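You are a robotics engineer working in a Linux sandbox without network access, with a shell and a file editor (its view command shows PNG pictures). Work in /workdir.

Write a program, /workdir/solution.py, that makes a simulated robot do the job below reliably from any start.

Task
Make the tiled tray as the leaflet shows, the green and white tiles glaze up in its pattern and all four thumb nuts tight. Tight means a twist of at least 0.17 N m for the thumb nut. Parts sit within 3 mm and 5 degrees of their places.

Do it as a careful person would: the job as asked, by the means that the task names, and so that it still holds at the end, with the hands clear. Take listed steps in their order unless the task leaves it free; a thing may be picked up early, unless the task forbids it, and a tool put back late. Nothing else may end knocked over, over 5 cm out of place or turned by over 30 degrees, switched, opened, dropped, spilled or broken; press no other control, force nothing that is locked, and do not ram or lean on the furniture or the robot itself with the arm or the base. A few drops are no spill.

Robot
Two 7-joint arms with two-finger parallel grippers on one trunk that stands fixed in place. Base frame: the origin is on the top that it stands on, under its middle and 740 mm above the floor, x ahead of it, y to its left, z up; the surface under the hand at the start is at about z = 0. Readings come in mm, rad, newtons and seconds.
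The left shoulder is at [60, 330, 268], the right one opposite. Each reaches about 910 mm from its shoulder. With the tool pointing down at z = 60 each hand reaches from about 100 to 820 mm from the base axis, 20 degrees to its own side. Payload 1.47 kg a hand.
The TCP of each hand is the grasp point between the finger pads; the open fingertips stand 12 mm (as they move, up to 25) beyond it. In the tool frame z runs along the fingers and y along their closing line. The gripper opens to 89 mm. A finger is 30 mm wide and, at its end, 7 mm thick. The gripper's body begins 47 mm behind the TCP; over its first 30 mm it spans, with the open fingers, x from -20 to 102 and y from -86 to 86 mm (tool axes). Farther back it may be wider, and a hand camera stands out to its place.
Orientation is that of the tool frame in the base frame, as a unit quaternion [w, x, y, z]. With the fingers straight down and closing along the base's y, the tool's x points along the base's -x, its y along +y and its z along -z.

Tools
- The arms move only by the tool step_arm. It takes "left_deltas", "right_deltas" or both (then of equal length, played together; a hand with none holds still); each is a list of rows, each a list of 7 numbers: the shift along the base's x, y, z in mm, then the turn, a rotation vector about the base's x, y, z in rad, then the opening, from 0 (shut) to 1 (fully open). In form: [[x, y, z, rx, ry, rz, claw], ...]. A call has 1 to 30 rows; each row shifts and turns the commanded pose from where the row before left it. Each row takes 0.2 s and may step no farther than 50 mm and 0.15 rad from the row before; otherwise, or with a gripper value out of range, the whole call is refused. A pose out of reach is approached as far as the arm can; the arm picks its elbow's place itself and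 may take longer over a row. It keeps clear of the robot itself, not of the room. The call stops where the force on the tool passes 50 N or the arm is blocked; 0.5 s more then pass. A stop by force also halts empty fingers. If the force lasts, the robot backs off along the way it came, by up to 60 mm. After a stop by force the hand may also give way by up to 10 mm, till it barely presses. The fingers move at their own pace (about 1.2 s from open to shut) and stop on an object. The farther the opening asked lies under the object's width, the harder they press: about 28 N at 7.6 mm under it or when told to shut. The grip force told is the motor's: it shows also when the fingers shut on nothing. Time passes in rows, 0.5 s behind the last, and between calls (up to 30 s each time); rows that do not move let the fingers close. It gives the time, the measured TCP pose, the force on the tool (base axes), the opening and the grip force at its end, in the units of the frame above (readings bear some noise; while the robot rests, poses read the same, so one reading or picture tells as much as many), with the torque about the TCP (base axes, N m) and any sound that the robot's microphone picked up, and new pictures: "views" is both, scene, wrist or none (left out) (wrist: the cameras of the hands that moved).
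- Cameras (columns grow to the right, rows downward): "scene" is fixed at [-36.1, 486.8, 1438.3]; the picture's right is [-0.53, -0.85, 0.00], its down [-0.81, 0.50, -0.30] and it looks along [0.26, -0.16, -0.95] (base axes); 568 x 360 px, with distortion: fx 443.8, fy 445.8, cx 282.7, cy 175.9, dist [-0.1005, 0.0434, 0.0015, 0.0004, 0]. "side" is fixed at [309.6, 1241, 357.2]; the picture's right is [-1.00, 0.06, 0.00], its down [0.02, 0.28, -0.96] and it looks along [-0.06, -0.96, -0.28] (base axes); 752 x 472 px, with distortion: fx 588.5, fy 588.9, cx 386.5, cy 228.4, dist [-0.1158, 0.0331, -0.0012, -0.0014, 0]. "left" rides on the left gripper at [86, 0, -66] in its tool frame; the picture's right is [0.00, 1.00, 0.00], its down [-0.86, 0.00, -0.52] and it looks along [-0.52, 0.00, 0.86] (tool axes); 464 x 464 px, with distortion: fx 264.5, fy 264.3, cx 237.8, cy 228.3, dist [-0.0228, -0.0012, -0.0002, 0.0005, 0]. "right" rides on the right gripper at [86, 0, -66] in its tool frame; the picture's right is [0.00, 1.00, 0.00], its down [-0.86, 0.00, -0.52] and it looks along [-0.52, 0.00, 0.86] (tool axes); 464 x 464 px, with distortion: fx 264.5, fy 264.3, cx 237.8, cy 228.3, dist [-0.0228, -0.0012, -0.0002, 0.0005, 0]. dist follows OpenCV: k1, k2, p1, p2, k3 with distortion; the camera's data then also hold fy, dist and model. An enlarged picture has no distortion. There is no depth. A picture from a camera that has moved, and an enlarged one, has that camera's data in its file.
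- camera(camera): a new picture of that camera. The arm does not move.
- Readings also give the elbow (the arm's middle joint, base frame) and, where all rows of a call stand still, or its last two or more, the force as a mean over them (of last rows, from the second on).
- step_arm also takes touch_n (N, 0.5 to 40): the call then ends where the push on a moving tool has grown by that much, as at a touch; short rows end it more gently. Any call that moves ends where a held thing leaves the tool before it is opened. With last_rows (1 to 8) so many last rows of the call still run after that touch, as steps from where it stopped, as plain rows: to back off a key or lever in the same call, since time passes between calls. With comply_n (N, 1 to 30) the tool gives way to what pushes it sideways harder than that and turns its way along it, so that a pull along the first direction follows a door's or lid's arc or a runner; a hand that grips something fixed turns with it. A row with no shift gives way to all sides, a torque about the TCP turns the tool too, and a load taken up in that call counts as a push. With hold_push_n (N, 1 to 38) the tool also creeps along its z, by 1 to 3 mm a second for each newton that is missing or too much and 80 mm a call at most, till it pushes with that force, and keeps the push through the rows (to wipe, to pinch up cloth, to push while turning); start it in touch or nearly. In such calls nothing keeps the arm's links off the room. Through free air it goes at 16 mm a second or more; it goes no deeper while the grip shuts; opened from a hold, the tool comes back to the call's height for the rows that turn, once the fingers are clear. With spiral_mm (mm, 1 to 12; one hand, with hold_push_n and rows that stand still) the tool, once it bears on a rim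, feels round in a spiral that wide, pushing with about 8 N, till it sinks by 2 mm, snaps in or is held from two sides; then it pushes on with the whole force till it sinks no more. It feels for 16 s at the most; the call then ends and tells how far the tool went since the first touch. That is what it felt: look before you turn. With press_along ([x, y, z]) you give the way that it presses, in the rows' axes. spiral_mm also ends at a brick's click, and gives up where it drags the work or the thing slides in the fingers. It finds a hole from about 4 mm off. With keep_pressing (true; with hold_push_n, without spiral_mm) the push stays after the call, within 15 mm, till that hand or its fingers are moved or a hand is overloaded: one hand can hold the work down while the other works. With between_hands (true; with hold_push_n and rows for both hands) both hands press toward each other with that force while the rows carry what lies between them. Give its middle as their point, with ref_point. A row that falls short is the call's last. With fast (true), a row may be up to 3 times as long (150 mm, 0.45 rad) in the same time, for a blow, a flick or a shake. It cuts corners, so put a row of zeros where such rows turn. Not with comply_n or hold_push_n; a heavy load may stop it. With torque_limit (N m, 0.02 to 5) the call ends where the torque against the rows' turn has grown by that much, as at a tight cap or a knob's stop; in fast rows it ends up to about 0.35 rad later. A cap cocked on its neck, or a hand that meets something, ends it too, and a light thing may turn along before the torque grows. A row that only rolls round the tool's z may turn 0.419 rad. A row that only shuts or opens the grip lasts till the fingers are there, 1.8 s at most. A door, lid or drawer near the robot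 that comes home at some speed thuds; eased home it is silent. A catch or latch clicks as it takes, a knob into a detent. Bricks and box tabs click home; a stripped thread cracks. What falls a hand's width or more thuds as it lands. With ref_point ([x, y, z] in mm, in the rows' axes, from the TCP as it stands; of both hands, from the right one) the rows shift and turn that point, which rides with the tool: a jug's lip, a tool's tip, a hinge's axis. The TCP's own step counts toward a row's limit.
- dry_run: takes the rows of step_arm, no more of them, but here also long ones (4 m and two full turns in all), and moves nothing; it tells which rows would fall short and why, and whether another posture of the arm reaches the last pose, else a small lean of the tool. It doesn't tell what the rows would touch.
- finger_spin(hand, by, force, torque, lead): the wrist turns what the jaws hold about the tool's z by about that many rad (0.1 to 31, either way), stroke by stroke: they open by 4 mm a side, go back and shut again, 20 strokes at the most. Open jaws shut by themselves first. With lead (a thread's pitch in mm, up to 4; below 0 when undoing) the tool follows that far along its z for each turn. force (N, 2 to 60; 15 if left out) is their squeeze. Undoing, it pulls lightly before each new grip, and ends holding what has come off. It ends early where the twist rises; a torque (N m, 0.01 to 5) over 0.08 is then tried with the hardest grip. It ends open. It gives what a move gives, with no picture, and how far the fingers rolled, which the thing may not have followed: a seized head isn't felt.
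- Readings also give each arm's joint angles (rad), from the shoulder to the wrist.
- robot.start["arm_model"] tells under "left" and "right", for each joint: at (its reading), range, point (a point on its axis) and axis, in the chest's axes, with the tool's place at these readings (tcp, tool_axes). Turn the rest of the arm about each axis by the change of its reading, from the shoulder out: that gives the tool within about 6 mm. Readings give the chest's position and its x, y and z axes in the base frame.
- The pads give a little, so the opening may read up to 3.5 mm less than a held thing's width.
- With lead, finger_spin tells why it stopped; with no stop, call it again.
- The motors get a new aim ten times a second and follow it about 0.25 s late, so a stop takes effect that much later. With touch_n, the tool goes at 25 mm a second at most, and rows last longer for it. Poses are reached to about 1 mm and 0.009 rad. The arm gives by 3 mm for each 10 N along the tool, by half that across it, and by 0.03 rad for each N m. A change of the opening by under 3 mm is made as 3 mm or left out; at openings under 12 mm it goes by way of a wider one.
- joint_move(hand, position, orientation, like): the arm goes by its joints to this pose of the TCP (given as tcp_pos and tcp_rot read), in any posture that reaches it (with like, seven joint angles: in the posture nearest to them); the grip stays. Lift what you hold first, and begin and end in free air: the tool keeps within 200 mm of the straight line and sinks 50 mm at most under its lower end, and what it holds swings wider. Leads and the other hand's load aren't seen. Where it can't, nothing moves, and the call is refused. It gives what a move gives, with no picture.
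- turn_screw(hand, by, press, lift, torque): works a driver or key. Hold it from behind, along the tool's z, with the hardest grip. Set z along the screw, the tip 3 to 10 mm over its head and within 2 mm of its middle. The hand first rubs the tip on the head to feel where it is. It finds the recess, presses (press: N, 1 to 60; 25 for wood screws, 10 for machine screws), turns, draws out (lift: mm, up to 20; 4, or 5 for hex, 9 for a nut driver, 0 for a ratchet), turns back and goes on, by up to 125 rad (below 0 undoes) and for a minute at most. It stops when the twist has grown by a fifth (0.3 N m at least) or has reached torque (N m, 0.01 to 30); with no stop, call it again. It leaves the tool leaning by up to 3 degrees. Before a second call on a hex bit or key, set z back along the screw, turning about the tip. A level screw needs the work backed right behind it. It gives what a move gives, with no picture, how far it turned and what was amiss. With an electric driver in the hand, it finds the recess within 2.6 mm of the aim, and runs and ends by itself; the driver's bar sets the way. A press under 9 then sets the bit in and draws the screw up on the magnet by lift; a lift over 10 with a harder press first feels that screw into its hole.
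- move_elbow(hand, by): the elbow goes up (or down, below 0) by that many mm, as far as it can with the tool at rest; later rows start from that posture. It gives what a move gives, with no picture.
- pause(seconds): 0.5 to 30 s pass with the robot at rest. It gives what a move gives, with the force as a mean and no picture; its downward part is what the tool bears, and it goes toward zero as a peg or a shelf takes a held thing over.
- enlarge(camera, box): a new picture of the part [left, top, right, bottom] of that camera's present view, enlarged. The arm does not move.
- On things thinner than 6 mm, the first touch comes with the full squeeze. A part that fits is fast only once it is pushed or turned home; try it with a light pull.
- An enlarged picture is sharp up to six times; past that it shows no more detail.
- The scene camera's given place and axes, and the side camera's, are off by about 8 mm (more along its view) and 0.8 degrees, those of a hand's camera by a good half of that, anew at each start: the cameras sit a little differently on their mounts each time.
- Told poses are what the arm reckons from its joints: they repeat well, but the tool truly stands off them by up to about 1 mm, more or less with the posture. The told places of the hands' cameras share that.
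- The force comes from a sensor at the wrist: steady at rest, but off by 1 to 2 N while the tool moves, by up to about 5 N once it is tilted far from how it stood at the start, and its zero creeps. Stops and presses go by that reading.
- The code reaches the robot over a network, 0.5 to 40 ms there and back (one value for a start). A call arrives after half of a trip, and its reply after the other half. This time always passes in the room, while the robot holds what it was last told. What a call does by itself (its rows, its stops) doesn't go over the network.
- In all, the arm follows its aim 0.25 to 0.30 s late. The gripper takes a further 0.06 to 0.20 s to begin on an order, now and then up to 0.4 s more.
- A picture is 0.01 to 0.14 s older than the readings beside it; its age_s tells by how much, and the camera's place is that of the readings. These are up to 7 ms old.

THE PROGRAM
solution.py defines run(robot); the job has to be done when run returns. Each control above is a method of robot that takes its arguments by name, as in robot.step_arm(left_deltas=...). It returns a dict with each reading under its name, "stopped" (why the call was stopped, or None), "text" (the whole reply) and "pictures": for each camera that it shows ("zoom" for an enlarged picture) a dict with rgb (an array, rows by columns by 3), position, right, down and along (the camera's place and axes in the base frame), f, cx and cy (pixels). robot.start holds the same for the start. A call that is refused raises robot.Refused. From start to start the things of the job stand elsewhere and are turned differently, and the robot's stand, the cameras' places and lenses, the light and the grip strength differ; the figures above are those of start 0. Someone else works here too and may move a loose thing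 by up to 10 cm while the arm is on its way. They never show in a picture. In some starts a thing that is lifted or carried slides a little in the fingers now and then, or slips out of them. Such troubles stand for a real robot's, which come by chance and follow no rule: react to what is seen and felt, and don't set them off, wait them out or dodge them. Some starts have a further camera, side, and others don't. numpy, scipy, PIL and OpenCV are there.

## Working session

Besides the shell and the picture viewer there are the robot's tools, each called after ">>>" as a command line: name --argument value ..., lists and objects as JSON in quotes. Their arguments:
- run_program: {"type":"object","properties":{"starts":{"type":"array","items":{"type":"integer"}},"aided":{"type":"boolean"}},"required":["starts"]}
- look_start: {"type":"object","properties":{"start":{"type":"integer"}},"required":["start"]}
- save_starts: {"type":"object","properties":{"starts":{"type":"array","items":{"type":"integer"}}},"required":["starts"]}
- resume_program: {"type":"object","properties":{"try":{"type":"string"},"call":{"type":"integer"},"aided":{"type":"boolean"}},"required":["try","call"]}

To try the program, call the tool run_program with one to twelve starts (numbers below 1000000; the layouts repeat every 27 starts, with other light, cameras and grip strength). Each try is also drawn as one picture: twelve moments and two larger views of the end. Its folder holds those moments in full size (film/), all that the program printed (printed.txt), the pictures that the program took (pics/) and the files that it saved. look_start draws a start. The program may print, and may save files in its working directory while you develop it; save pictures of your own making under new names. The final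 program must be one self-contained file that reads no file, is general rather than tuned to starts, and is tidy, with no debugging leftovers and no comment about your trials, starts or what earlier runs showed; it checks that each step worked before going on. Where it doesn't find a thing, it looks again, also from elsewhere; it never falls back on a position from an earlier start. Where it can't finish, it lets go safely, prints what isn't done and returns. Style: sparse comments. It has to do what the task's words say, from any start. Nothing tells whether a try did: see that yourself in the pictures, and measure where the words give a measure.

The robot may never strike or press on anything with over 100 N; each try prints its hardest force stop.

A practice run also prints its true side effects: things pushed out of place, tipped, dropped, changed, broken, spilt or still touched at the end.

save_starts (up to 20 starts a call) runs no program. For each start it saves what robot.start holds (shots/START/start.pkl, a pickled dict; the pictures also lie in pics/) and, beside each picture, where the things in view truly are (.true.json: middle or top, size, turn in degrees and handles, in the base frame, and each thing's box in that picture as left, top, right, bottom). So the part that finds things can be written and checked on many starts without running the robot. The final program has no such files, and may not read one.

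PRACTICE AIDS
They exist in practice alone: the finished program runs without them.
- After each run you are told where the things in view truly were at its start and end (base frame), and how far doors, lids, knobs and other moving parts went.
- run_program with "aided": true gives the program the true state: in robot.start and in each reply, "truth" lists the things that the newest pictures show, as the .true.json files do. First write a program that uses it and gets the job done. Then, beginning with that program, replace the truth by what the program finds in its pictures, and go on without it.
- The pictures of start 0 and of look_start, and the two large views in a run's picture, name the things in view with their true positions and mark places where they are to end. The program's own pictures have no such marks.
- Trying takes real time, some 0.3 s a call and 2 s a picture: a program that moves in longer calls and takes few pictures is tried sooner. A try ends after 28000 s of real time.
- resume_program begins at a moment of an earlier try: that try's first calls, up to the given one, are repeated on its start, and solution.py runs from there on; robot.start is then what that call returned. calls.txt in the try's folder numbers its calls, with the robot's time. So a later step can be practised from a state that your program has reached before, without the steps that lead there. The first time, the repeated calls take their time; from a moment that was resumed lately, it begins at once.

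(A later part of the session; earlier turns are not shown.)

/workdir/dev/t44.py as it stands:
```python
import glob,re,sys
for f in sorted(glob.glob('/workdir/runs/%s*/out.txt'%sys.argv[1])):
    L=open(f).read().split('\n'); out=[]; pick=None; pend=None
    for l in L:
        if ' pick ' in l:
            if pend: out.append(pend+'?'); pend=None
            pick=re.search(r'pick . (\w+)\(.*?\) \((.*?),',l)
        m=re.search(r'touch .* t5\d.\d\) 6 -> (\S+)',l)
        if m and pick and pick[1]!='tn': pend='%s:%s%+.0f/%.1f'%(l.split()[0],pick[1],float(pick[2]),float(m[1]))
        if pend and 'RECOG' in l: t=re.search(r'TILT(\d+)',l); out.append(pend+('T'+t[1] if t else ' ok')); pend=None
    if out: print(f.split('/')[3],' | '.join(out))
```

```bash
cd /workdir && cat src/b_arm.py; sed -n 1,110p src/a_vision.py
```

```text
# ---------------------------------------------------------------- one arm

UPPER_ARM, FOREARM, WRIST_OFFSET, HAND_LENGTH, FULL_GAP = 297.7, 351.2, 76, 247, 88.8
DOWN = np.diag([-1.0, 1, -1, 1])


class Mishap(Exception):
    """Something went wrong that another attempt may put right."""


class Blocked(Mishap):
    """A move fell short."""


def ramp(value, fine, risky):
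    """0 on the safe side of fine, 1 at risky, and steeply more beyond."""
    return max((value - fine) / (risky - fine), 0) ** 2


def tool_pose(x, y, z, yaw):
    """Fingers straight down, with the camera on the side opposite to yaw."""
    return pose(x, y, z, yaw) @ DOWN


def raised(T, height):
    return pose(z=height) @ T


def tilt_of(T):
    return np.arccos(min(abs(T[2, 2]), 1))


@lru_cache(maxsize=None)
def hand_points(gap):
    """Points of the fingers, the camera, the gripper's body and the wrist, in tool axes."""
    fingers = finger_boxes(gap)
    back = list(itertools.product([-45], (-32, -16, 0, 16, 32), (-85, -100, -115)))
    return np.vstack([box_points(fingers[::4], 8), box_points(fingers, 20), back,
                      box_points([(68, -18, -88, 102, 18, -47), (-38, -55, -130, 38, 55, -85)], 50),
                      box_points([(-38, -45, -280, 38, 45, -200)], 100)])


def outfit(gap, kind=None, grasp=None):
    """Points of the hand and of what it holds, in tool axes."""
    hand = hand_points(round(gap))
    return np.vstack([hand, Part(kind, grasp).points(25)]) if kind else hand


class Arm:
    def __init__(self, robot, name):
        self.robot, self.name, self.reply = robot, name, robot.start
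        model = robot.start['arm_model'][name]
        self.shoulder = np.add(model['point'][0], robot.start['chest position'])
        self.sense, self.outward = np.sign(model['axis'][0][2]), np.sign(self.shoulder[1])
        self.gap = FULL_GAP
        self.mount = inv(self.T) @ camera_pose(robot.start['pictures'][name])
        self.error, self.calibrated, self.table = np.eye(4), False, None
        self.load, self.grasp, self.taken_at = None, None, None
        self.taboo = None  # points of the other hand when that is as far out of the way as it can get

    def reading(self, key):
        return np.array(self.reply[f'{self.name}_{key}'], float)

    @property
    def T(self):
        T = pose(*self.reading('tcp_pos'))
        T[:3, :3] = Rotation.from_quat(np.roll(self.reading('tcp_rot'), -1)).as_matrix()
        return T

    def outfit(self):
        return outfit(float(self.reading('opening')), self.load and self.load.kind, self.grasp)

    def polar(self, T):
        """Radius and bearing from the shoulder, height, roll of the wrist, and lean about the tool's x and y."""
        x, y = T[:2, 3] - self.shoulder[:2]
        bearing = np.arctan2(y, x)
        return np.array([np.hypot(x, y), bearing, T[2, 3], wrap(yaw_of(T) - bearing - PI),
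                         -np.arcsin(T[2, 1]), np.arctan2(T[2, 0], -T[2, 2])])

    def from_polar(self, radius, bearing, z, roll, lean_x=0.0, lean_y=0.0):
        x, y = self.shoulder[:2] + radius * np.array([np.cos(bearing), np.sin(bearing)])
        return tool_pose(x, y, z, bearing + roll + PI) @ tipped(lean_x, lean_y)

    def present_polar(self):
        polar, joint = self.polar(self.T), -self.sense * self.reading('joint angles')[6]
        polar[3] = joint + wrap(polar[3] - joint)
        return polar

    def joints(self, T):
        """Shoulder, elbow and wrist for that pose of the tool, with the elbow up."""
        flange = T[:3, 3] - HAND_LENGTH * T[:3, 2]
        outward = unit((flange - self.shoulder) * [1, 1, 0])
        wrist = flange - WRIST_OFFSET * unit(outward - outward @ T[:3, 2] * T[:3, 2])
        span = max(norm(wrist - self.shoulder), 1)
        rise = (np.arcsin((wrist[2] - self.shoulder[2]) / span)
                + np.arccos(np.clip((UPPER_ARM ** 2 + span ** 2 - FOREARM ** 2) / (2 * UPPER_ARM * span), -1, 1)))
        elbow = self.shoulder + UPPER_ARM * (np.cos(rise) * outward + [0, 0, np.sin(rise)])
        return self.shoulder, elbow, wrist

    def skeleton(self, T):
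        joints = [*self.joints(T), *apply(T, [[0, 0, -HAND_LENGTH], [0, 0, -40], [60, 0, -70]])]
        return np.vstack([np.linspace(a, b, 5) for a, b in zip(joints, joints[1:])])

    def sweep(self, poses):
        """Points of the arm, the hand and its load at all those poses."""
        return np.vstack([np.r_[self.skeleton(T), apply(T, self.outfit()[::9] * 0.6)] for T in poses])

    def crowding(self, T, points):
        """How near the arm, or the shoulder's housing that stands out to its inner side, comes to the points."""
        housing = apply(pose(*self.shoulder, self.polar(T)[1]), [[0, -70 * self.outward, 0]])
        return (ramp(cdist(self.skeleton(T)[3:], points).min(), 270, 190)
                + 0.5 * ramp(cdist(housing, points).min(), 190, 130))

    def follow(self, poses, gaps=None, **options):
        """Runs a row for each pose; False if the touch or twist that was asked for ended the move."""
        gaps = gaps or [self.gap] * len(poses)
        rows = [[*difference(a, b).tolist(), min(float(gap) / FULL_GAP, 1.0)]
                for a, b, gap in zip([self.T, *poses], poses, gaps)]
        for first in range(0, len(rows), 30):
            last = min(first + 30, len(rows)) - 1
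            self.reply = self.robot.step_arm(**{f'{self.name}_deltas': rows[first:last + 1]}, **options)
            stop, self.gap = self.reply['stopped'] or '', gaps[last]
            if 'left the tool' in stop and self.load:
                raise Mishap('the part slipped out of the fingers')
            if stop and options:
                return False
            if stop or apart(poses[last], self.T) > 12:
                raise Blocked(f'the {self.name} hand did not get to its aim')
        return True

    def line(self, target, step=25.0, turn=0.14, **options):
        return self.follow(between(self.T, target, step, turn), **options)

    def sink(self, target):
        """Goes down through space that should be free, slowly enough to stop if it is not."""
        if not self.line(target, 10, touch_n=9):
            raise Mishap(f'the {self.name} hand met something on its way down')

    def shift(self, x=0.0, y=0.0, z=0.0):
        self.line(pose(x, y, z) @ self.T, 10)

    def hover(self, target, height):
        """Comes down to that height over the target in stages, each of which corrects the last one's error."""
        for above in (7, 3, 0):
            self.line(raised(target, height + above), 10)

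    def touch(self, target, beyond, step, force=2.5):
        """Sinks to the target's height and beyond till it touches; gives how far it stayed short."""
        short = self.T[2, 3] - target[2, 3]
        for _ in range(3):
            self.line(raised(self.T, -short - beyond), step, touch_n=force)
            before, short = short, self.T[2, 3] - target[2, 3]
            if short < 2 or short > before - 0.7:
                break
        return short

    def circle(self, radius):
        """Rubs the load round on what it bears on, pressing lightly."""
        centre = self.T
        radii = radius * np.r_[0, 0.5, np.ones(17), 0.5, 0]
        self.follow([pose(r * np.cos(i * PI / 8), r * np.sin(i * PI / 8), -1.3) @ centre for i, r in enumerate(radii)]
                    + [centre])

    def roll_to(self, target):
        angle = wrap(yaw_of(self.T) - yaw_of(target))
        self.follow([self.T @ pose(yaw=a) for a in np.linspace(0, angle, int(abs(angle) / 0.415) + 2)[1:]] + [target])

    def grip(self, gap):
        if gap != self.gap:
            self.follow([self.T], [gap])
        return self.reading('opening')

    def holds(self):
        return self.load is not None and self.reading('opening') > self.gap + 2 and self.reading('grasp_force') > 4

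    def winding(self):
        """How far the posture has drifted from that with the elbow up."""
        return norm(self.reading('joint angles')[[2, 4]] * [1, 1.7])

    def unwind(self):
        """Brings the elbow back over the line from the shoulder to the upright hand."""
        _, bearing, _, roll, _, _ = self.polar(self.T)
        links = apply(pose(yaw=-bearing), np.diff(self.joints(self.T), axis=0))
        upper, fore = np.arctan2(links[:, 0], links[:, 2])
        like = np.array([self.sense * bearing, upper, 0, fore - upper, 0, PI - fore, -self.sense * roll])
        self.reply = self.robot.joint_move(hand=self.name, position=self.reading('tcp_pos').tolist(),
                                           orientation=self.reading('tcp_rot').tolist(), like=like.tolist())
        if self.reply['stopped']:
            raise Blocked(f'the {self.name} arm could not be unwound')

    def raise_elbow(self):
        sag = self.joints(self.T)[1][2] - self.reading('elbow')[2]
        if sag > 35:
            self.reply = self.robot.move_elbow(hand=self.name, by=min(float(sag), 150))

    def spin(self, angle, torque):
        """Turns a nut on by one stroke; True once it takes that torque."""
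        self.reply = self.robot.finger_spin(hand=self.name, by=angle, lead=1.0, torque=torque)
        self.gap = float(self.reading('opening'))
        return 'torque asked for' in (self.reply['stopped'] or '')

    def wring(self, angle, torque):
        """Turns a nut slowly with the hardest grip, which may slip on the knurls; True once it takes that torque."""
        gap, arc = self.gap, [self.T @ pose(yaw=a) for a in np.linspace(0, angle, 30)]
        self.follow(arc, [0] * len(arc), torque_limit=torque)
        felt = 'torque grew' in (self.reply['stopped'] or '')
        self.grip(gap)
        return felt

    def view_of(self, picture):
        view = View(picture, self.error, self.table)
        self.table, view.tool = view.table, view.told @ inv(self.mount)
        view.hide_fingers(self.reading('opening'), 1.5 if self.calibrated else 8)
        if self.load:
            self.load.T, view.loads = view.tool @ self.grasp, [self.load]
        return view

    def look(self):
        time.sleep(0.3)  # the arm lags its aim, and a picture is a little old
        return self.view_of(self.robot.camera(camera=self.name)['pictures'][self.name])
"""Assembles the tiled tray: long rails, white tiles, green tiles, short rails, thumb nuts.

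Lengths are in mm, angles in rad, poses are 4x4 matrices in the base frame.
A part's frame has x along its length and its origin in the middle of its underside.
"""
import itertools
import time
from collections import namedtuple
from contextlib import suppress
from functools import lru_cache

import cv2
import numpy as np
from numpy.linalg import inv, norm
from scipy import ndimage
from scipy.spatial.distance import cdist
from scipy.spatial.transform import Rotation

PI = np.pi
RING = np.array([[np.cos(a), np.sin(a), 0] for a in np.arange(48) * PI / 24])

# ---------------------------------------------------------------- the kit

BOARD_TOP, RAIL_TOP, STUD_TOP, REST_TOP = 10, 30, 37, 12
STUDS = [(u, v) for u in (-111, 111) for v in (-86, 86)]
NUT_RADIUS, NUT_HEIGHT, NUT_BORE, COLLAR_RADIUS, COLLAR_HEIGHT = 10.8, 16, 3.1, 6.5, 4
BOXES = {
    'board': [(-120, -95, 0, 120, 95, BOARD_TOP)]
             + [(u - 3, v - 3, 0, u + 3, v + 3, STUD_TOP) for u, v in STUDS],
    'long rail': [(-120, -9, 0, 120, 9, 10), (-101.5, -9, 0, 101.5, 9, 20)],
    'short rail': [(-95, -9, 10, 95, 9, 20), (-76.5, -9, 0, 76.5, 9, 20)],
    'white tile': [(-50, -24.5, 0, 50, 24.5, 9)],
    'green tile': [(-50, -24.5, 0, 50, 24.5, 9)],
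    'thumb nut': [(-11, -6, 0, 11, 6, NUT_HEIGHT), (-6, -11, 0, 6, 11, NUT_HEIGHT)],
}
KIT = {'long rail': 2, 'short rail': 2, 'white tile': 2, 'green tile': 4, 'thumb nut': 4}
FINGERTIPS = {'long rail': 6, 'short rail': 11, 'white tile': 2, 'green tile': 2, 'thumb nut': 6}
GLIMPSED, SURVEYED, EXAMINED = range(3)
OTHER, TABLE, PLY, WOOD, BRASS, GREEN, WHITE, UNSEEN = range(8)
MATERIAL = {'board': PLY, 'long rail': WOOD, 'short rail': WOOD,
            'white tile': WHITE, 'green tile': GREEN, 'thumb nut': BRASS}
ROUNDING = {PLY: 0.6, WOOD: 0.6, WHITE: 1.2, GREEN: 1.2, BRASS: 1.3}


# ---------------------------------------------------------------- geometry

def pose(x=0.0, y=0.0, z=0.0, yaw=0.0):
    c, s = np.cos(yaw), np.sin(yaw)
    return np.array([[c, -s, 0, x], [s, c, 0, y], [0, 0, 1, z], [0, 0, 0, 1.0]])


def twist(six):
    T = np.eye(4)
    T[:3, :3] = cv2.Rodrigues(np.array(six[3:6], float))[0]
    T[:3, 3] = six[:3]
    return T


def tipped(about_x=0.0, about_y=0.0):
    return twist([0, 0, 0, about_x, 0, 0]) @ twist([0, 0, 0, 0, about_y, 0])


def apply(T, points):
    return np.asarray(points, float) @ T[:3, :3].T + T[:3, 3]


def yaw_of(T):
    return np.arctan2(-T[0, 1], T[1, 1])


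def wrap(angle, period=2 * PI):
    return (angle + period / 2) % period - period / 2


def unit(vectors):
    return vectors / np.maximum(norm(vectors, axis=-1, keepdims=True), 1e-9)


def cheapest(options):
    return min(options, key=lambda option: option[0])


def best(options):
    return max(options, key=lambda option: option[0])


def difference(a, b):
    """Shift and rotation vector, in base axes, that lead from pose a to pose b."""
    turn = Rotation.from_matrix(b[:3, :3] @ a[:3, :3].T).as_rotvec()
    return np.r_[b[:3, 3] - a[:3, 3], turn]


def apart(a, b):
    return norm(difference(a, b) * [1, 1, 1, 100, 100, 100])


def advanced(T, six):
    out = twist(six)
    out[:3, :3] = out[:3, :3] @ T[:3, :3]
    out[:3, 3] += T[:3, 3]
    return out


def between(a, b, step, turn):
    """Poses at even steps from just after a up to b."""
    six = difference(a, b)
    count = int(max(norm(six[:3]) / step, norm(six[3:]) / turn)) + 1
    return [advanced(a, six * (i + 1) / count) for i in range(count)]
```

```bash
cd /workdir && python3 dev/t44.py 035; W=170 dev/lg 035_137 685 760; grep -n "def finger_boxes" -A16 src/a_vision.py; grep -n "def tip_reach" -A6 src/a_vision.py
```

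```text
035_start137 707:sr+0/0.8T90 | 729:sr+0/0.1T90 | 752:sr+0/0.9T90 | 773:sr+0/0.9T90 | 794:sr+0/1.0T90 | 818:sr-31/-0.0T90 | 842:sr+0/-0.1T90 | 871:sr+0/0.4T90 | 893:sr+0/0.7T90 | 914:sr+0/0.4T90 | 935:sr+0/0.4T90 | 957:sr+0/0.8T90 | 978:sr+0/0.7T90 | 999:sr+0/0.3T90 | 1029:sr+0/-0.1T90 | 1051:sr+0/0.3T90 | 1073:sr+0/0.7T90 | 1094:sr+0/0.6 ok
035_start140 808:sr-31/0.3T90 | 833:sr-31/0.5 ok
035_start142 214:lr+0/0.6 ok | 834:sr+0/0.1T90 | 856:sr+0/-0.2T90 | 877:sr+0/-0.1T90 | 898:sr+0/0.8T90 | 919:sr+0/-0.1T90 | 941:sr+31/-0.2T90 | 962:sr+0/-0.2T90 | 990:sr+0/0.4 ok | 1036:sr+0/0.2T90 | 1058:sr+0/0.2T90 | 1079:sr+0/0.1T90 | 1101:sr+0/-0.1T90 | 1154:sr+0/0.3T90 | 1175:sr+0/-0.1T90 | 1197:sr+0/0.4 ok
035_start164 92:lr+0/0.7 ok | 615:sr+0/-0.1 ok | 690:sr+0/0.2T90 | 711:sr+0/0.1 ok
035_start165 123:lr+0/-0.1T90 | 145:lr+0/0.3 ok | 825:sr+0/0.5T90 | 850:sr-31/0.1T90 | 872:sr+0/0.2T90 | 893:sr+0/-0.1T90 | 914:sr+0/-0.2T90 | 935:sr+0/-0.1T90 | 957:sr+0/0.5T90 | 982:sr+0/0.3T90 | 1003:sr+0/0.2T90 | 1025:sr+0/0.7T90 | 1045:sr+0/0.5T90 | 1071:sr-31/0.2 ok
035_start169 99:lr-40/0.9 ok
035_start171 753:sr+31/-0.1T90 | 777:sr+0/0.3T90 | 798:sr+0/-0.1T90 | 831:sr+0/-0.1T90 | 853:sr-31/0.2T90 | 875:sr+0/0.9T90 | 896:sr+0/0.5T90 | 917:sr+0/0.7T90 | 938:sr+0/0.4T90 | 959:sr+31/0.3T90 | 985:sr+31/0.2T90 | 1006:sr+0/0.3T90 | 1027:sr+0/0.5T90 | 1048:sr+0/0.6T90 | 1069:sr+62/0.2T90 | 1091:sr+0/0.3T90 | 1114:sr-31/8.9T90 | 1140:sr+0/0.3T90 | 1161:sr-31/0.5T90 | 1182:sr+0/0.4T90 | 1203:sr+0/0.4T90 | 1224:sr+0/0.3T90 | 1246:sr+31/0.4T90 | 1268:sr+31/0.2T90 | 1294:sr+31/0.6T90 | 1315:sr+31/0.3T90 | 1336:sr+0/0.6T90 | 1357:sr+31/0.6T90 | 1378:sr+0/0.3T90 | 1401:sr+62/0.5T90 | 1422:sr+0/0.4T90 | 1447:sr+0/0.5T90 | 1468:sr+0/0.6T90 | 1489:sr+31/0.4T90 | 1510:sr+31/0.5T90 | 1532:sr+31/0.5T90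 | 1553:sr+0/0.4T90 | 1576:sr+31/0.6T90 | 1601:sr+0/0.4T90 | 1622:sr+31/0.3T90 | 1646:sr+0/-0.2T90 | 1668:sr-62/0.3 ok
035_start172 95:lr+0/-0.3T90 | 195:lr+0/0.7 ok | 700:sr+0/0.1T90 | 725:sr+0/0.1T90 | 747:sr+0/0.1T90 | 768:sr+0/0.6 ok | 851:sr+0/0.1 ok
685 unwind -> None [ 0.7 0.3 -0.1 1.4 0. 1.4 1.4] (525.0,7.2,300.4|-132.9 t0.5)
686 rummage [view] short rail -> [0.786782 sr(461.3,-53.3,6.0|101.3)] 
686 examine sr(461.3,-53.3,6.0|101.3)
686 go L (406.8,-78.2,158.5|24.6) r536 roll-1.8 rows26 risk 0.04 max 0.05 q35 [-0.1 0. ] elb 8
688 go L (461.8,-68.3,158.5|92.1) r566 roll-0.8 rows10 risk 0.42 max 0.42 q35 [-0.4 0.1] elb 26
690 go L (466.5,-39.2,158.5|-110.2) r549 roll2.0 rows20 risk 0.16 max 0.16 q35 [-0.5 0.2] elb 44
692 rummage [view] short rail -> [0.880989 sr(460.3,-54.3,-4.0|101.3)] 
692 RECOG 0.96 sr(470.9,-53.9,9.3|116.9 t90.0) None err[ 0.1 -0.7 0.3]15.9 TILT90
692 examine -> True clutter 0
692 go L (349.5,258.6,170.0|-132.8) r298 roll1.1 rows9 risk 0.01 max 0.05 q35 [-0.5 0.2] elb 40
695 unwind -> None [-0.1 -0.6 0.4 2.7 0.2 1. 0.9] (348.1,258.2,170.0|-133.0 t0.3)
696 track -> True ['0.96/0.50/0.09'] b(335.8,244.1,0.0|-117.2) err[-0.2 0.1]-0.2
696 put_in S9
696 move_aside sr(461.1,-55.7,1.7|100.5) [[L (-14.0,0.0,36.4|-0.0)]]
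696 pick R sr(461.1,-55.7,1.7|100.5) (0.0,0.0,36.4|-0.0) 3.14 36.00
696 go R (461.1,-55.7,108.1|-79.5) r486 roll1.2 rows15 risk 0.12 max 0.48 q35 [-0.1 -0. ] elb 11
702 touch (461.1,-55.7,38.1|-79.5) 0 -> -0.40 F[ 0.8 -0.1 -0.5] dev[-0.1 0.7 -3.6] open35.7
704 set_aside R [[L (-14.0,0.0,36.4|-0.0)]] []
704 go R (305.9,-96.6,89.7|-49.8 t55.0) r339 roll1.5 rows11 risk 0.06 max 0.08 q35 [-0.3 0.1] elb 17
707 touch (305.9,-96.6,29.3|-49.8 t55.0) 6 -> 0.79 F[1. 0.4 0.2] dev[ 0.9 -0. -5.8] open19.9
710 examine sr(290.9,-109.8,0.0|-50.1)
710 go L (279.7,-114.9,152.5|24.5) r496 roll-1.6 rows26 risk 0.03 max 0.03 q35 [0.4 0.2] elb 60
711 go R (499.4,-194.0,330.0|-162.8) r460 roll0.0 rows15 risk 0.23 max 0.34 q35 [-0.1 -0. ] elb 11
714 go L (299.9,-118.3,152.5|136.7) r509 roll0.3 rows15 risk 0.01 max 0.14 q35 [ 0.6 -0.2] elb 33
716 go L (299.4,-100.8,152.5|-133.1) r493 roll1.9 rows12 risk 0.04 max 0.04 q35 [ 0.4 -0.1] elb 22
718 rummage [view] short rail -> [0.871202 sr(277.9,-119.8,-4.0|130.9)] 
718 RECOG 0.96 sr(287.0,-113.1,8.8|130.2 t88.6) None err[-0.7 -0.5 0. ]0.2 TILT90
718 examine -> True clutter 0
718 move_aside sr(279.3,-119.5,1.7|129.8) [[L (-14.0,0.0,36.4|-0.0)]]
718 pick L sr(279.3,-119.5,1.7|129.8) (0.0,0.0,36.4|-0.0) 0 36.00
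718 go L (279.3,-119.5,108.1|129.8) r500 roll0.2 rows13 risk 0.00 max 0.04 q35 [ 0.3 -0.1] elb 11
724 touch (279.3,-119.5,38.1|129.8) 0 -> 0.10 F[-0.8 0. 0.3] dev[ 0.5 -0.4 0.3] open36.3
726 set_aside L [[L (-14.0,0.0,36.4|-0.0)]] []
726 go L (189.5,2.8,89.7|69.8 t55.0) r352 roll-0.7 rows15 risk 0.02 max 0.02 q35 [ 0.4 -0.2] elb 33
729 touch (189.5,2.8,29.3|69.8 t55.0) 6 -> 0.09 F[ 0.3 -0.7 0.8] dev[-0.2 -0.5 0.7] open19.9
732 examine sr(169.6,9.5,0.0|69.9)
734 unwind -> None [ 1.3 -0.3 -0.1 2.5 -0. 0.9 -0.7] (203.6,-2.4,170.4|69.8 t0.3)
734 go L (161.3,0.4,152.5|47.3) r345 roll-1.0 rows3 risk 0.03 max 0.03 q35 [-0.1 -0. ] elb 10
736 go L (174.8,-1.7,152.5|115.0) r351 roll0.1 rows9 risk 0.02 max 0.14 q35 [-0.1 -0. ] elb 9
738 go L (180.8,14.7,152.5|-155.0) r338 roll1.6 rows12 risk 0.04 max 0.04 q35 [0.1 0. ] elb 6
740 rummage [view] short rail -> [0.802196 sr(156.6,14.5,-4.0|71.8)] 
740 RECOG 0.96 sr(165.9,10.5,9.3|-112.6 t87.8) None err[-0.5 -0.1 -0. ]-2.6 TILT90
740 examine -> True clutter 0
740 move_aside sr(156.5,13.9,1.7|70.0) [[L (-14.0,0.0,36.4|-0.0)]]
740 pick L sr(156.5,13.9,1.7|70.0) (0.0,0.0,36.4|-0.0) 0 36.00
740 go L (156.5,13.9,108.1|70.0) r331 roll-0.6 rows17 risk 1.10 max 1.10 q35 [0.3 0.1] elb 29
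746 touch (156.5,13.9,38.1|70.0) 0 -> 0.00 F[-0.5 -0.1 0.1] dev[-0.2 0.1 3.1] open35.9
748 set_aside L [[L (-14.0,0.0,36.4|-0.0)]] []
748 go L (219.6,-27.0,89.7|70.2 t55.0) r391 roll-0.8 rows7 risk 0.02 max 0.03 q35 [-0.1 -0. ] elb 5
748 go R (266.2,-188.7,580.0|-145.6) r250 roll0.0 rows8 risk 0.48 max 0.48 q35 [-0.2 -0. ] elb 3
752 touch (219.6,-27.0,29.3|70.2 t55.0) 6 -> 0.89 F[ 0. -0.4 0.9] dev[-0.6 -0.2 -2.2] open19.9
755 examine sr(199.4,-20.1,0.0|70.1)
756 go L (187.1,-20.6,152.5|2.6) r373 roll-1.9 rows9 risk 0.06 max 0.06 q35 [-0.2 -0. ] elb 7
758 go L (204.6,-31.3,152.5|114.9) r389 roll0.1 rows15 risk 0.03 max 0.06 q35 [-0.2 -0.1] elb 16
760 go L (210.5,-14.9,152.5|-155.1) r376 roll1.6 rows12 risk 0.05 max 0.05 q35 [-0. -0.] elb 2
123:def finger_boxes(opening):
124-    y, z = opening / 2, tip_reach(opening)
125-    one = [(-15, y, z - 8, 15, y + 7, z), (-16, y, z - 42, 16, y + 13, z - 8),
126-           (-19, y + 2, z - 60, 19, y + 27, z - 38), (-19, min(y + 2, 14), -72, 19, y + 42, z - 54)]
127-    return np.array(one + [(a, -e, c, d, -b, f) for a, b, c, d, e, f in one])
128-
129-
130-def box_distance(boxes, points):
131-    """Signed distance of points from a body made of boxes."""
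132-    d = np.maximum(boxes[:, :3] - points[..., None, :], points[..., None, :] - boxes[:, 3:])
133-    return (norm(np.maximum(d, 0), axis=-1) + np.minimum(d.max(-1), 0)).min(-1)
134-
135-
136-class Part:
137-    """A part that has toppled is kept as an upright one in its place, with toppled as its true z axis."""
138-
139-    def __init__(self, kind, T, inlaid=False):
118:def tip_reach(opening):
119-    """How far the fingertips stand beyond the TCP; the fingers swing on links."""
120-    return np.sqrt(55 ** 2 - (opening / 2 - 8.9) ** 2) - 29.6
121-
122-
123-def finger_boxes(opening):
124-    y, z = opening / 2, tip_reach(opening)
```

```bash
cd /workdir && sed -n 110,567p src/a_vision.py
```

```text
def box_points(boxes, step):
    """Points that fill the boxes, their corners included."""
    grids = [np.meshgrid(*[np.linspace(b[i], b[i + 3], int((b[i + 3] - b[i]) / step) + 2) for i in range(3)])
             for b in boxes]
    return np.vstack([np.stack(grid, -1).reshape(-1, 3) for grid in grids])


def tip_reach(opening):
    """How far the fingertips stand beyond the TCP; the fingers swing on links."""
    return np.sqrt(55 ** 2 - (opening / 2 - 8.9) ** 2) - 29.6


def finger_boxes(opening):
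    y, z = opening / 2, tip_reach(opening)
    one = [(-15, y, z - 8, 15, y + 7, z), (-16, y, z - 42, 16, y + 13, z - 8),
           (-19, y + 2, z - 60, 19, y + 27, z - 38), (-19, min(y + 2, 14), -72, 19, y + 42, z - 54)]
    return np.array(one + [(a, -e, c, d, -b, f) for a, b, c, d, e, f in one])


def box_distance(boxes, points):
    """Signed distance of points from a body made of boxes."""
    d = np.maximum(boxes[:, :3] - points[..., None, :], points[..., None, :] - boxes[:, 3:])
    return (norm(np.maximum(d, 0), axis=-1) + np.minimum(d.max(-1), 0)).min(-1)


class Part:
    """A part that has toppled is kept as an upright one in its place, with toppled as its true z axis."""

    def __init__(self, kind, T, inlaid=False):
        self.kind, self.T, self.material, self.is_tile = kind, T, MATERIAL[kind], 'tile' in kind
        self.trust, self.inlaid, self.toppled, self.clutter = GLIMPSED, inlaid, None, np.zeros((0, 3))
        self.boxes = np.array(BOXES[kind], float)
        self.body = self.boxes[:1] if kind == 'board' else self.boxes
        self.size = self.body[:, 3:].max(0) - self.body[:, :3].min(0)

    @property
    def centre(self):
        return apply(self.T, [0, 0, self.size[2] / 2])

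    @property
    def top(self):
        return apply(self.T, box_points(self.boxes, 1000))[:, 2].max() + 12 * (self.toppled is not None)

    def points(self, step):
        return apply(self.T, box_points(self.body, step))

    def distance(self, points):
        return box_distance(self.boxes, apply(inv(self.T), points))

    def hit(self, eye, points):
        """Where the rays from the eye enter the part: 1 at the points, inf for a miss."""
        back = inv(self.T)
        origin = apply(back, eye)
        ray = (apply(back, points) - origin)[:, None] + 1e-9
        a, b = (self.boxes[:, :3] - origin) / ray, (self.boxes[:, 3:] - origin) / ray
        near, far = np.minimum(a, b).max(-1), np.maximum(a, b).min(-1)
        return np.where(near < far, near, np.inf).min(-1)

    def outline(self, eye):
        """Points of the silhouette (of an inlaid tile, of its top) in the part's frame, with tangents and normals."""
        eye, r = apply(inv(self.T), eye), ROUNDING[self.material]
        rows = []
        if self.material == BRASS:
            for radius, z, side in ((COLLAR_RADIUS, 0, -1), (NUT_RADIUS, COLLAR_HEIGHT, -1), (NUT_RADIUS, NUT_HEIGHT, 1)):
                p = RING * (radius - r) + [0, 0, z - side * r]
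                on = (((eye - p) * RING).sum(1) > 0) != (side * (eye[2] - z) > 0)
                if radius < NUT_RADIUS:
                    on &= norm((p * (eye[2] - COLLAR_HEIGHT) + eye * COLLAR_HEIGHT)[:, :2], axis=1) > NUT_RADIUS * abs(eye[2])
                rows.append(np.c_[p, np.cross([0, 0, 1], RING), RING + [0, 0, side]][on])
            for out, z in itertools.product(unit(np.cross([[0, 0, 1], [0, 0, -1]], eye)), range(7, 14)):
                rows.append(np.r_[out[:2] * (NUT_RADIUS - r), z, 0, 0, 1, out])
        else:
            for box, (a, b, c) in itertools.product(self.body, ((0, 1, 2), (1, 0, 2), (2, 0, 1))):
                ends, n = {-1: box[:3] + r, 1: box[3:] - r}, int(5 + (box[a + 3] - box[a]) / 5)
                for sb, sc in itertools.product((-1, 1), repeat=2):
                    faces_b, faces_c = sb * (eye[b] - ends[sb][b]) > 0, sc * (eye[c] - ends[sc][c]) > 0
                    if (faces_c and c == 2) if self.inlaid else faces_b != faces_c:
                        edge = np.zeros((n, 9))
                        edge[:, a] = np.linspace(ends[-1][a] + 1.5, ends[1][a] - 1.5, n)
                        edge[:, [b, c, 3 + a, 6 + b, 6 + c]] = ends[sb][b], ends[sc][c], 1, sb, sc * (not faces_c)
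                        rows.append(edge[1::3] if a == 2 else edge)
        p, tangent, away = np.split(np.vstack(rows), 3, axis=1)
        out = unit(np.cross(tangent, p - eye))
        out *= np.sign((out * away).sum(1, keepdims=True))
        return p + r * out, tangent, out


def size_of(kind):
    return Part(kind, pose()).size


def bore_outline(top):
    return RING[::2] * NUT_BORE + [0, 0, NUT_HEIGHT * top], np.cross([0, 0, 1], RING[::2]), -RING[::2]


# ---------------------------------------------------------------- pictures

def chroma(rgb):
    """Log ratios red to green and green to blue, and log brightness."""
    log = np.log(rgb + 8)
    return np.stack([log[..., 0] - log[..., 1], log[..., 1] - log[..., 2], log[..., 1]], -1)


def table_colour(colours, last):
    a, b, light = np.moveaxis(colours, -1, 0)
    if last is None:
        pink = (a > 0.08) & (a < 0.45) & (abs(b) < 0.2) & (a - b > 0.05)
    else:
        pink = np.hypot(a - last[0], b - last[1]) < 0.08
    pink &= light > 4.2
    if pink.mean() > 0.08:
        return np.median(colours[pink], 0)
    return np.array([0.23, 0.03, 5.0]) if last is None else last


def materials(colours):
    """The material of each pixel, from its colour relative to the table's."""
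    a, b, light = np.moveaxis(colours, -1, 0)
    return np.select(
        [(a < -0.33) & (b > 0.02),
         (b > 0.57) | ((b > 0.46) & (a < -0.02)),
         (b > 0.13) & (a < 0.3) & (a > 0.22 * b - 0.07),
         (b > 0.13) & (a < 0.3),
         (a < -0.125) & (light > -0.25),
         (abs(a) < 0.125) & (b > -0.13) & (light > -1.1)],
        [GREEN, BRASS, WOOD, PLY, WHITE, TABLE], OTHER).astype(np.uint8)


def camera_pose(picture):
    u, _, v = np.linalg.svd(np.array([picture[k] for k in ('right', 'down', 'along')], float).T)
    T = pose(*picture['position'])
    T[:3, :3] = u @ v
    return T


class View:
    def __init__(self, picture, error=np.eye(4), table=None):
        self.told = camera_pose(picture)
        self.T = self.told @ error
        self.focal = np.array([picture['f'], picture.get('fy', picture['f'])])
        self.middle = np.array([picture['cx'], picture['cy']]) - 0.5
        self.lens = picture.get('dist', np.zeros(5))
        self.rgb = cv2.GaussianBlur(np.asarray(picture['rgb'], np.float32), (0, 0), 0.6)
        colours = chroma(self.rgb)
        self.table = table_colour(colours, table)
        self.labels = materials(colours - self.table)
        self.labels[[0, 1, -2, -1]] = self.labels[:, [0, 1, -2, -1]] = UNSEEN
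        self.tool, self.loads = None, []

    @property
    def eye(self):
        return self.T[:3, 3]

    def paint(self, image, T, boxes, value):
        corners = self.project(apply(T, box_points(boxes, 1000)))
        cv2.fillConvexPoly(image, cv2.convexHull(corners.round().astype(np.int32)), value)

    def hide_fingers(self, opening, margin):
        for box in finger_boxes(opening):
            self.paint(self.labels, self.tool, [box + np.repeat([-margin, margin], 3)], UNSEEN)

    def project(self, points):
        q = (np.asarray(points) - self.eye) @ self.T[:3, :3]
        depth = np.maximum(q[..., 2], 1.0)
        x, y = q[..., 0] / depth, q[..., 1] / depth
        r2 = np.minimum(x * x + y * y, 2.5)
        k1, k2, p1, p2, k3 = self.lens
        gain = 1 + r2 * (k1 + r2 * (k2 + r2 * k3)) + 2 * (p1 * y.clip(-2, 2) + p2 * x.clip(-2, 2))
        return np.stack([x * gain + p2 * r2, y * gain + p1 * r2], -1) * self.focal + self.middle

    def label(self, pixels, image=None):
        at = np.rint(np.clip(pixels, 0, np.array(self.labels.shape[::-1]) - 1)).astype(int)
        return (self.labels if image is None else image)[at[..., 1], at[..., 0]]

    def label_at(self, points):
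        return self.label(self.project(points))

    def covered(self, parts, margin):
        """The pixels that show one of the parts, taken that much wider."""
        mask = np.zeros_like(self.labels)
        for part in parts:
            self.paint(mask, part.T, part.boxes + np.array([-1, -1, 0, 1, 1, 0]) * margin, 1)
        return mask


def likeness(labels, material):
    """1 where the labels show that material, less for those that it is mistaken for."""
    table = np.zeros(UNSEEN + 1)
    table[material] = 1
    for other, value in {BRASS: {WOOD: 0.8, PLY: 0.75}, WOOD: {BRASS: 0.8, PLY: 0.4},
                         PLY: {WOOD: 0.6, BRASS: 0.6, WHITE: 0.5}, GREEN: {WHITE: 0.3}}.get(material, {}).items():
        table[other] = value
    return table[labels]


# ---------------------------------------------------------------- fitting shapes to edges

Edges = namedtuple('Edges', 'view points pixels normals found weights tangents share')
Fit = namedtuple('Fit', 'support share spread agreement')


def find_edges(view, part, others, reach):
    """Looks across the part's visible silhouette, reach mm to either side, for its edge."""
    local, tangent, out = part.outline(view.eye)
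    rim = len(local)
    facing = unit(view.eye - part.centre) @ part.T[:3, 2]
    if part.material == BRASS and reach < 4 and norm(part.centre - view.eye) < 230 and abs(facing) > 0.55:
        local, tangent, out = (np.vstack(pair) for pair in zip((local, tangent, out), bore_outline(facing > 0)))
    points, beside = apply(part.T, local), apply(part.T, local + 0.9 * out)
    pixels = view.project(points)
    along = unit(view.project(apply(part.T, local + 0.2 * tangent)) - pixels)
    normals = np.c_[-along[:, 1], along[:, 0]]
    scale = ((view.project(beside) - pixels) * normals).sum(1) / 0.9
    normals *= np.sign(scale)[:, None]
    visible = (view.label(pixels + 3 * normals) != UNSEEN) & (view.label(pixels - 3 * normals) != UNSEEN)
    outermost = np.isinf(part.hit(view.eye, beside)) | (part.material == BRASS)
    real = outermost | part.inlaid
    for other in others:
        if other is not part:
            visible &= other.hit(view.eye, 2 * points - beside) > 0.997
            if other.material == part.material:
                visible &= (other.hit(view.eye, beside) > 1.25) & (other.distance(points) > 4.5)
    keep = visible & real
    points, pixels, along, normals = points[keep], pixels[keep], along[keep], normals[keep]
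    share = keep.sum() / max(real.sum(), 1)
    if not keep.any():
        return Edges(view, points, pixels, normals, keep[keep], scale[keep], tangent[keep], share)

    bore = np.flatnonzero(keep) >= rim
    span = np.clip(reach * abs(scale[keep]), 2.5, 60)[:, None]
    offsets = np.arange(-int(2 * span.max()) - 10, int(2 * span.max()) + 11) / 2
    line = pixels[:, None] + offsets[:, None] * normals[:, None]
    profile = sum(cv2.remap(view.rgb, (line + k * along[:, None]).astype(np.float32), None, cv2.INTER_LINEAR,
                            borderMode=cv2.BORDER_REPLICATE) for k in (-1, 0, 1)) / 3
    labels = view.label(line)
    like = likeness(labels, part.material)
    like[bore] = profile[bore, :, 1] > 0.55 * profile[bore, :, 1].max(1, keepdims=True)
    like = ndimage.uniform_filter1d(like, 7, axis=1)
    inner, outer = like[:, 5:-15], like[:, 15:-5]
    colours = chroma(profile) * [1.5, 1.5, 0.8]
    if part.material == GREEN:  # as dark as the joints between tiles, so only its hue tells it from them
        profile = colours = profile @ [[-0.0125], [0.025], [-0.0125]]
    step = norm(colours[:, 7:-13] - colours[:, 13:-7], axis=2)
    offsets = offsets[10:-10]
    score = step / (step + 0.3) * (0.15 + inner) * (1.15 - outer) * (1 - 0.4 * (offsets / span) ** 2)
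    hidden = ndimage.maximum_filter1d(labels, 9, axis=1)[:, 10:-10] == UNSEEN
    score[(abs(offsets) > span) | hidden] = 0
    peak, rows = score.argmax(1), np.arange(len(points))

    window = profile[rows[:, None], peak[:, None] + np.arange(5, 16)]
    slope = np.einsum('ijk,ik->ij', np.diff(window, axis=1), window[:, -1] - window[:, 0]).clip(0) ** 2
    fine = slope @ (np.arange(10) / 2 - 2.25) / np.maximum(slope.sum(1), 1e-6)
    found = (score[rows, peak] > 0.07) & (step[rows, peak] > 0.1)
    weights = np.where(points[:, 2] > part.centre[2], 1.0, 0.4) * np.where(outermost[keep], 1.0, 0.25)
    return Edges(view, points, pixels + (offsets[peak] + fine)[:, None] * normals, normals,
                 found, weights, tangent[keep], share)


def misfit(edges, motion=np.eye(4)):
    return np.concatenate([((e.view.project(apply(motion, e.points)) - e.pixels) * e.normals).sum(1)
                           for e in edges])


def solve(residual, x, sigma, edges, reach):
    """Robust Gauss-Newton with a prior around zero; gives x and its covariance."""
    trust = np.concatenate([e.found * e.weights for e in edges])
    prior = np.diag(1 / sigma ** 2)
    for scale in np.geomspace(max(2 * reach, 1), max(reach / 4, 0.6), 4):
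        r = residual(x)
        jacobian = np.stack([(residual(x + d) - r) / 1e-5 for d in np.eye(len(x)) * 1e-5], 1)
        step = np.zeros(len(x))
        for _ in range(4):
            weighted = jacobian.T * trust / (1 + ((r + jacobian @ step) / (2 * scale)) ** 2) ** 2
            covariance = inv(weighted @ jacobian + prior)
            step = -covariance @ (weighted @ r + prior @ x)
        x = x + step
    return x, covariance


def reaches(first):
    return [r for r in (24, 12, 6, 3) if r <= first] + [1.2, 1.2]


def fit(views, parts, others, sigma, reach):
    """Moves the parts as one body onto their edges; sigma is its freedom in the first part's axes."""
    frame = parts[0].T @ pose(z=parts[0].size[2] / 2)
    back, before = inv(frame), [p.T for p in parts]
    x, sigma = np.zeros(6), np.array(sigma, float)
    for r in reaches(reach):
        undo = frame @ inv(twist(x)) @ back
        edges = [find_edges(v, p, [*parts, *others, *v.loads], r) for v in views for p in parts]
        x, covariance = solve(lambda y: misfit(edges, frame @ twist(y) @ back @ undo), x, sigma, edges, r)
        for p, T in zip(parts, before):
            p.T = frame @ twist(x) @ back @ T
    slack = np.concatenate([np.maximum(1.3, 0.6 * e.view.focal[0] / norm(e.points - e.view.eye, axis=1))
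                            for e in edges])
    off = np.where(np.concatenate([e.found for e in edges]), abs(misfit(edges, frame @ twist(x) @ back @ undo)) / slack, 9)
    tangents = abs(np.vstack([e.tangents for e in edges]))
    groups = [tangents[:, 0] > 0.7, tangents[:, 1] > 0.7] if len(parts) == 1 else [tangents[:, 2] < 0.7]
    weights = np.concatenate([e.weights for e in edges])
    support = min([np.average(off[g] < 1, weights=weights[g]) for g in groups if g.sum() > 3], default=0.0)
    return Fit(support, np.mean([e.share for e in edges]), np.sqrt(covariance.diagonal()[:2].max()),
               weights @ np.exp(-off ** 2 / 2) / max(weights.sum(), 1))


def fit_mount(views, board, play):
    """Finds how a hand camera truly sits on its mount, from views of the board, whose place has that much play.

    The tool stands off its told pose too: by a tilt that all the views share, and by a little more in each.
    """
    sigma = np.r_[[8] * 3, [0.012] * 3, play, play, play / 150, 0.005, 0.005, ([0.25] * 3 + [0.0012] * 3) * len(views)]
    start, x = board.T, 0 * sigma

    def place(y):
        for v, own in zip(views, y[11:].reshape(-1, 6)):
            v.T = advanced(v.tool, own + [0, 0, 0, y[9], y[10], 0]) @ inv(v.tool) @ v.told @ twist(y)
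        return start @ pose(y[6], y[7], 0, y[8])

    for r in [24] + reaches(24):
        undo = inv(board.T)
        edges = [find_edges(v, board, [], r) for v in views]
        edges = [e._replace(weights=e.points[:, 2] > BOARD_TOP - 2) for e in edges]  # the foot is lost in shadow
        x, _ = solve(lambda y: misfit(edges, place(y) @ undo), x, sigma, edges, r)
        board.T = place(x)
    close = [(e.found & (abs(misfit([e], board.T @ undo)) < 1.5))[e.weights] for e in edges]
    return twist(x), min(good.sum() / max(len(good), 30) for good in close)


def colour_match(view, part, others):
    """How well the part's inside has its colour, and how much of its surroundings is table."""
    grid = box_points([np.r_[-0.36 * part.size[:2], 0, 0.36 * part.size[:2], 0]], 6)
    points = apply(part.T, grid + [0, 0, part.size[2] * 0.7])
    labels = view.label_at(points)
    seen = labels != UNSEEN
    for other in others:
        if other is not part:
            seen &= other.hit(view.eye, points) > 0.98
    local, _, out = part.outline(view.eye)
    around = view.label_at(apply(part.T, local + 7 * out))
    inside = likeness(labels[seen], part.material).sum() / max(seen.sum(), 1)
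    return inside, np.sum(around == TABLE) / max(np.sum(around != UNSEEN), 1)


def flat(z_play=0.5):
    return [15, 15, z_play, 0.002, 0.002, 0.2]


def blobs(view, labels, heights, step=2.0):
    """Rectangles (pose, length, width) round the places that show those labels at all the heights."""
    radius = min(1.5 * view.eye[2], 520)
    axis = np.arange(-radius, radius, step)
    x, y = np.meshgrid(axis + view.eye[0], axis + view.eye[1])
    mask = np.all([np.isin(view.label_at(np.dstack([x, y, 0 * x + z])), labels) for z in heights], 0)
    mask = cv2.morphologyEx(ndimage.binary_fill_holes(mask).astype(np.uint8), cv2.MORPH_OPEN, np.ones((3, 3)))
    for contour in cv2.findContours(mask, cv2.RETR_EXTERNAL, cv2.CHAIN_APPROX_NONE)[0]:
        (cx, cy), (a, b), angle = cv2.minAreaRect(contour)
        yaw = np.radians(angle if a > b else angle + 90)
        yield pose(x[0, 0] + cx * step, y[0, 0] + cy * step, 0, yaw), (max(a, b) + 1) * step, (min(a, b) + 1) * step


def candidates(view):
    for T, length, width in blobs(view, (WOOD, BRASS), (5, 10, 15)):
        if 150 < length < 275 and 10 < width < 38:
            yield [Part(kind, T) for kind in ('long rail', 'short rail')]
    for T, length, width in blobs(view, (WOOD, BRASS, PLY), (9,)):
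        if length < 48 and 16 < width < 32:
            yield [Part('thumb nut', T)]
    for kind in ('white tile', 'green tile'):
        for T, length, width in blobs(view, (MATERIAL[kind],), (REST_TOP + 4, REST_TOP + 8)):
            if 80 < length < 122 and 36 < width < 68:
                yield [Part(kind, T @ pose(z=REST_TOP))]


def fit_lying(view, part, others):
    """Fits a part in the plane that it lies in; a tile's rounded edges make its size a poor guide to its height."""
    before, height = part.T, part.centre[2]
    result = fit([view], [part], others, flat(6 if part.is_tile else 0.5), 6)
    ray = part.centre - view.eye
    part.T = pose(*ray * (height - part.centre[2]) / ray[2]) @ part.T
    part.T = advanced(before, difference(before, part.T) * [1, 1, 0, 0, 0, 1])
    return result


def discover(view, known):
    """Parts that lie flat in the picture and aren't among the known ones."""
    new = []
    for options in candidates(view):
        if any(p.distance(options[0].centre) < 6 for p in known + new):
            continue
        rated = []
        for part in options:
            result = fit_lying(view, part, known)
            inside, on_table = colour_match(view, part, known)
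            ends = view.label_at(apply(part.T, [[side * (part.size[0] / 2 + 4), 0, 9] for side in (-1, 1)]))
            whole = result.share > 0.7 and result.spread < 3 and UNSEEN not in ends
            if whole and result.support > 0.7 and inside > 0.72 and on_table > 0.4:
                rated.append((result.support + inside, part))
        if rated:
            new.append(best(rated)[1])
    return new


def plane(near, radius, step, z):
    return np.mgrid[-radius:radius + 1:step, -radius:radius + 1:step, :1].transpose(1, 2, 3, 0)[:, :, 0] + [*near[:2], z]


def match(grid, inside, outside, kind, yaws, band):
    """The pose on the grid that has the most of one image inside the part and of the other in a band round it."""
    step = round(grid[1, 0, 0] - grid[0, 0, 0])
    n = int((norm(size_of(kind)[:2]) / 2 + band) / step)
    patch, matches = plane((0, 0), n * step, step, 9.5), []
    for yaw in yaws:
        distance = Part(kind, pose(yaw=yaw)).distance(patch)
        score = sum(cv2.filter2D(image.astype(np.float32), -1, mask / mask.sum(), borderType=cv2.BORDER_CONSTANT)
                    for image, mask in ((inside, distance < 1), (outside, (distance > 3) & (distance < band))))
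        row, column = np.unravel_index(score.argmax(), score.shape)
        matches.append((score.max(), pose(*grid[row, column], yaw)))
    return best(matches)


def recognise(views, guess, known):
    """Tries each way in which a fallen part can come to rest; gives the best one's agreement and the part."""
    middle = pose(z=10 if guess.material == BRASS else guess.size[2] / 2)
    if guess.material == BRASS:
        ways = [(pose(yaw=yaw) @ tipped(0, tilt), (0.02 + 0.2 * np.sin(tilt), 0.02))
                for tilt, yaw in [(0, 0), (PI, 0), *itertools.product((0.87, PI / 2), np.arange(8) * PI / 4)]]
    elif guess.material == WOOD:
        ways = [(tipped(roll), (0.02, 0.1)) for roll in np.arange(4) * PI / 2]
    else:
        ways = [(tipped(*tilt), (0.1, 0.1)) for tilt in [(0, 0), (0.7, 0), (-0.7, 0), *0.25 * RING[::12, :2]]]
    trials = []
    for way, play in ways:
        part = Part(guess.kind, guess.T @ middle @ way @ inv(middle))
        for reach in (12 if part.is_tile else 6, 3):
            result = fit(views, [part], known, [15, 15, 15, *play, 0.1], reach)
        colour = np.median([colour_match(view, part, known)[0] for view in views])
        trials.append((result.agreement - max(0.7 - colour, 0), part))
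    return best(trials)


def stand_in(part):
    """Poses a fallen part like an upright one that the fingers would take at the same spot."""
    T, up = part.T, part.T[:3, 2]
    roll, (x, y, z) = np.arctan2(T[2, 1], T[2, 2]), apply(T, [0, 0, 10])
    if part.material == BRASS:
        if up[2] < 0.85:
            part.T, part.toppled = pose(x, y, z - (9 if up[2] > -0.7 else 7), np.arctan2(up[1], up[0])), up
    elif part.material == WOOD:
        part.T = T @ pose(z=10) @ tipped(-roll) @ pose(z=-10)
        if z < 13:
            part.T = pose(x, y, 0, yaw_of(part.T))
        if abs(roll) > PI / 4:
            part.T, part.toppled = part.T @ pose(z=12.7 - FINGERTIPS[part.kind]), up
    elif abs(roll) > 0.12:
        heel, low_edge = max(min(abs(roll), 0.25), abs(roll) - 0.45), pose(0, -np.copysign(24.5, roll), 9)
        part.T = T @ low_edge @ tipped(np.copysign(heel, roll) - roll) @ inv(low_edge) @ pose(z=11 * heel - 1)
        part.toppled = up
```

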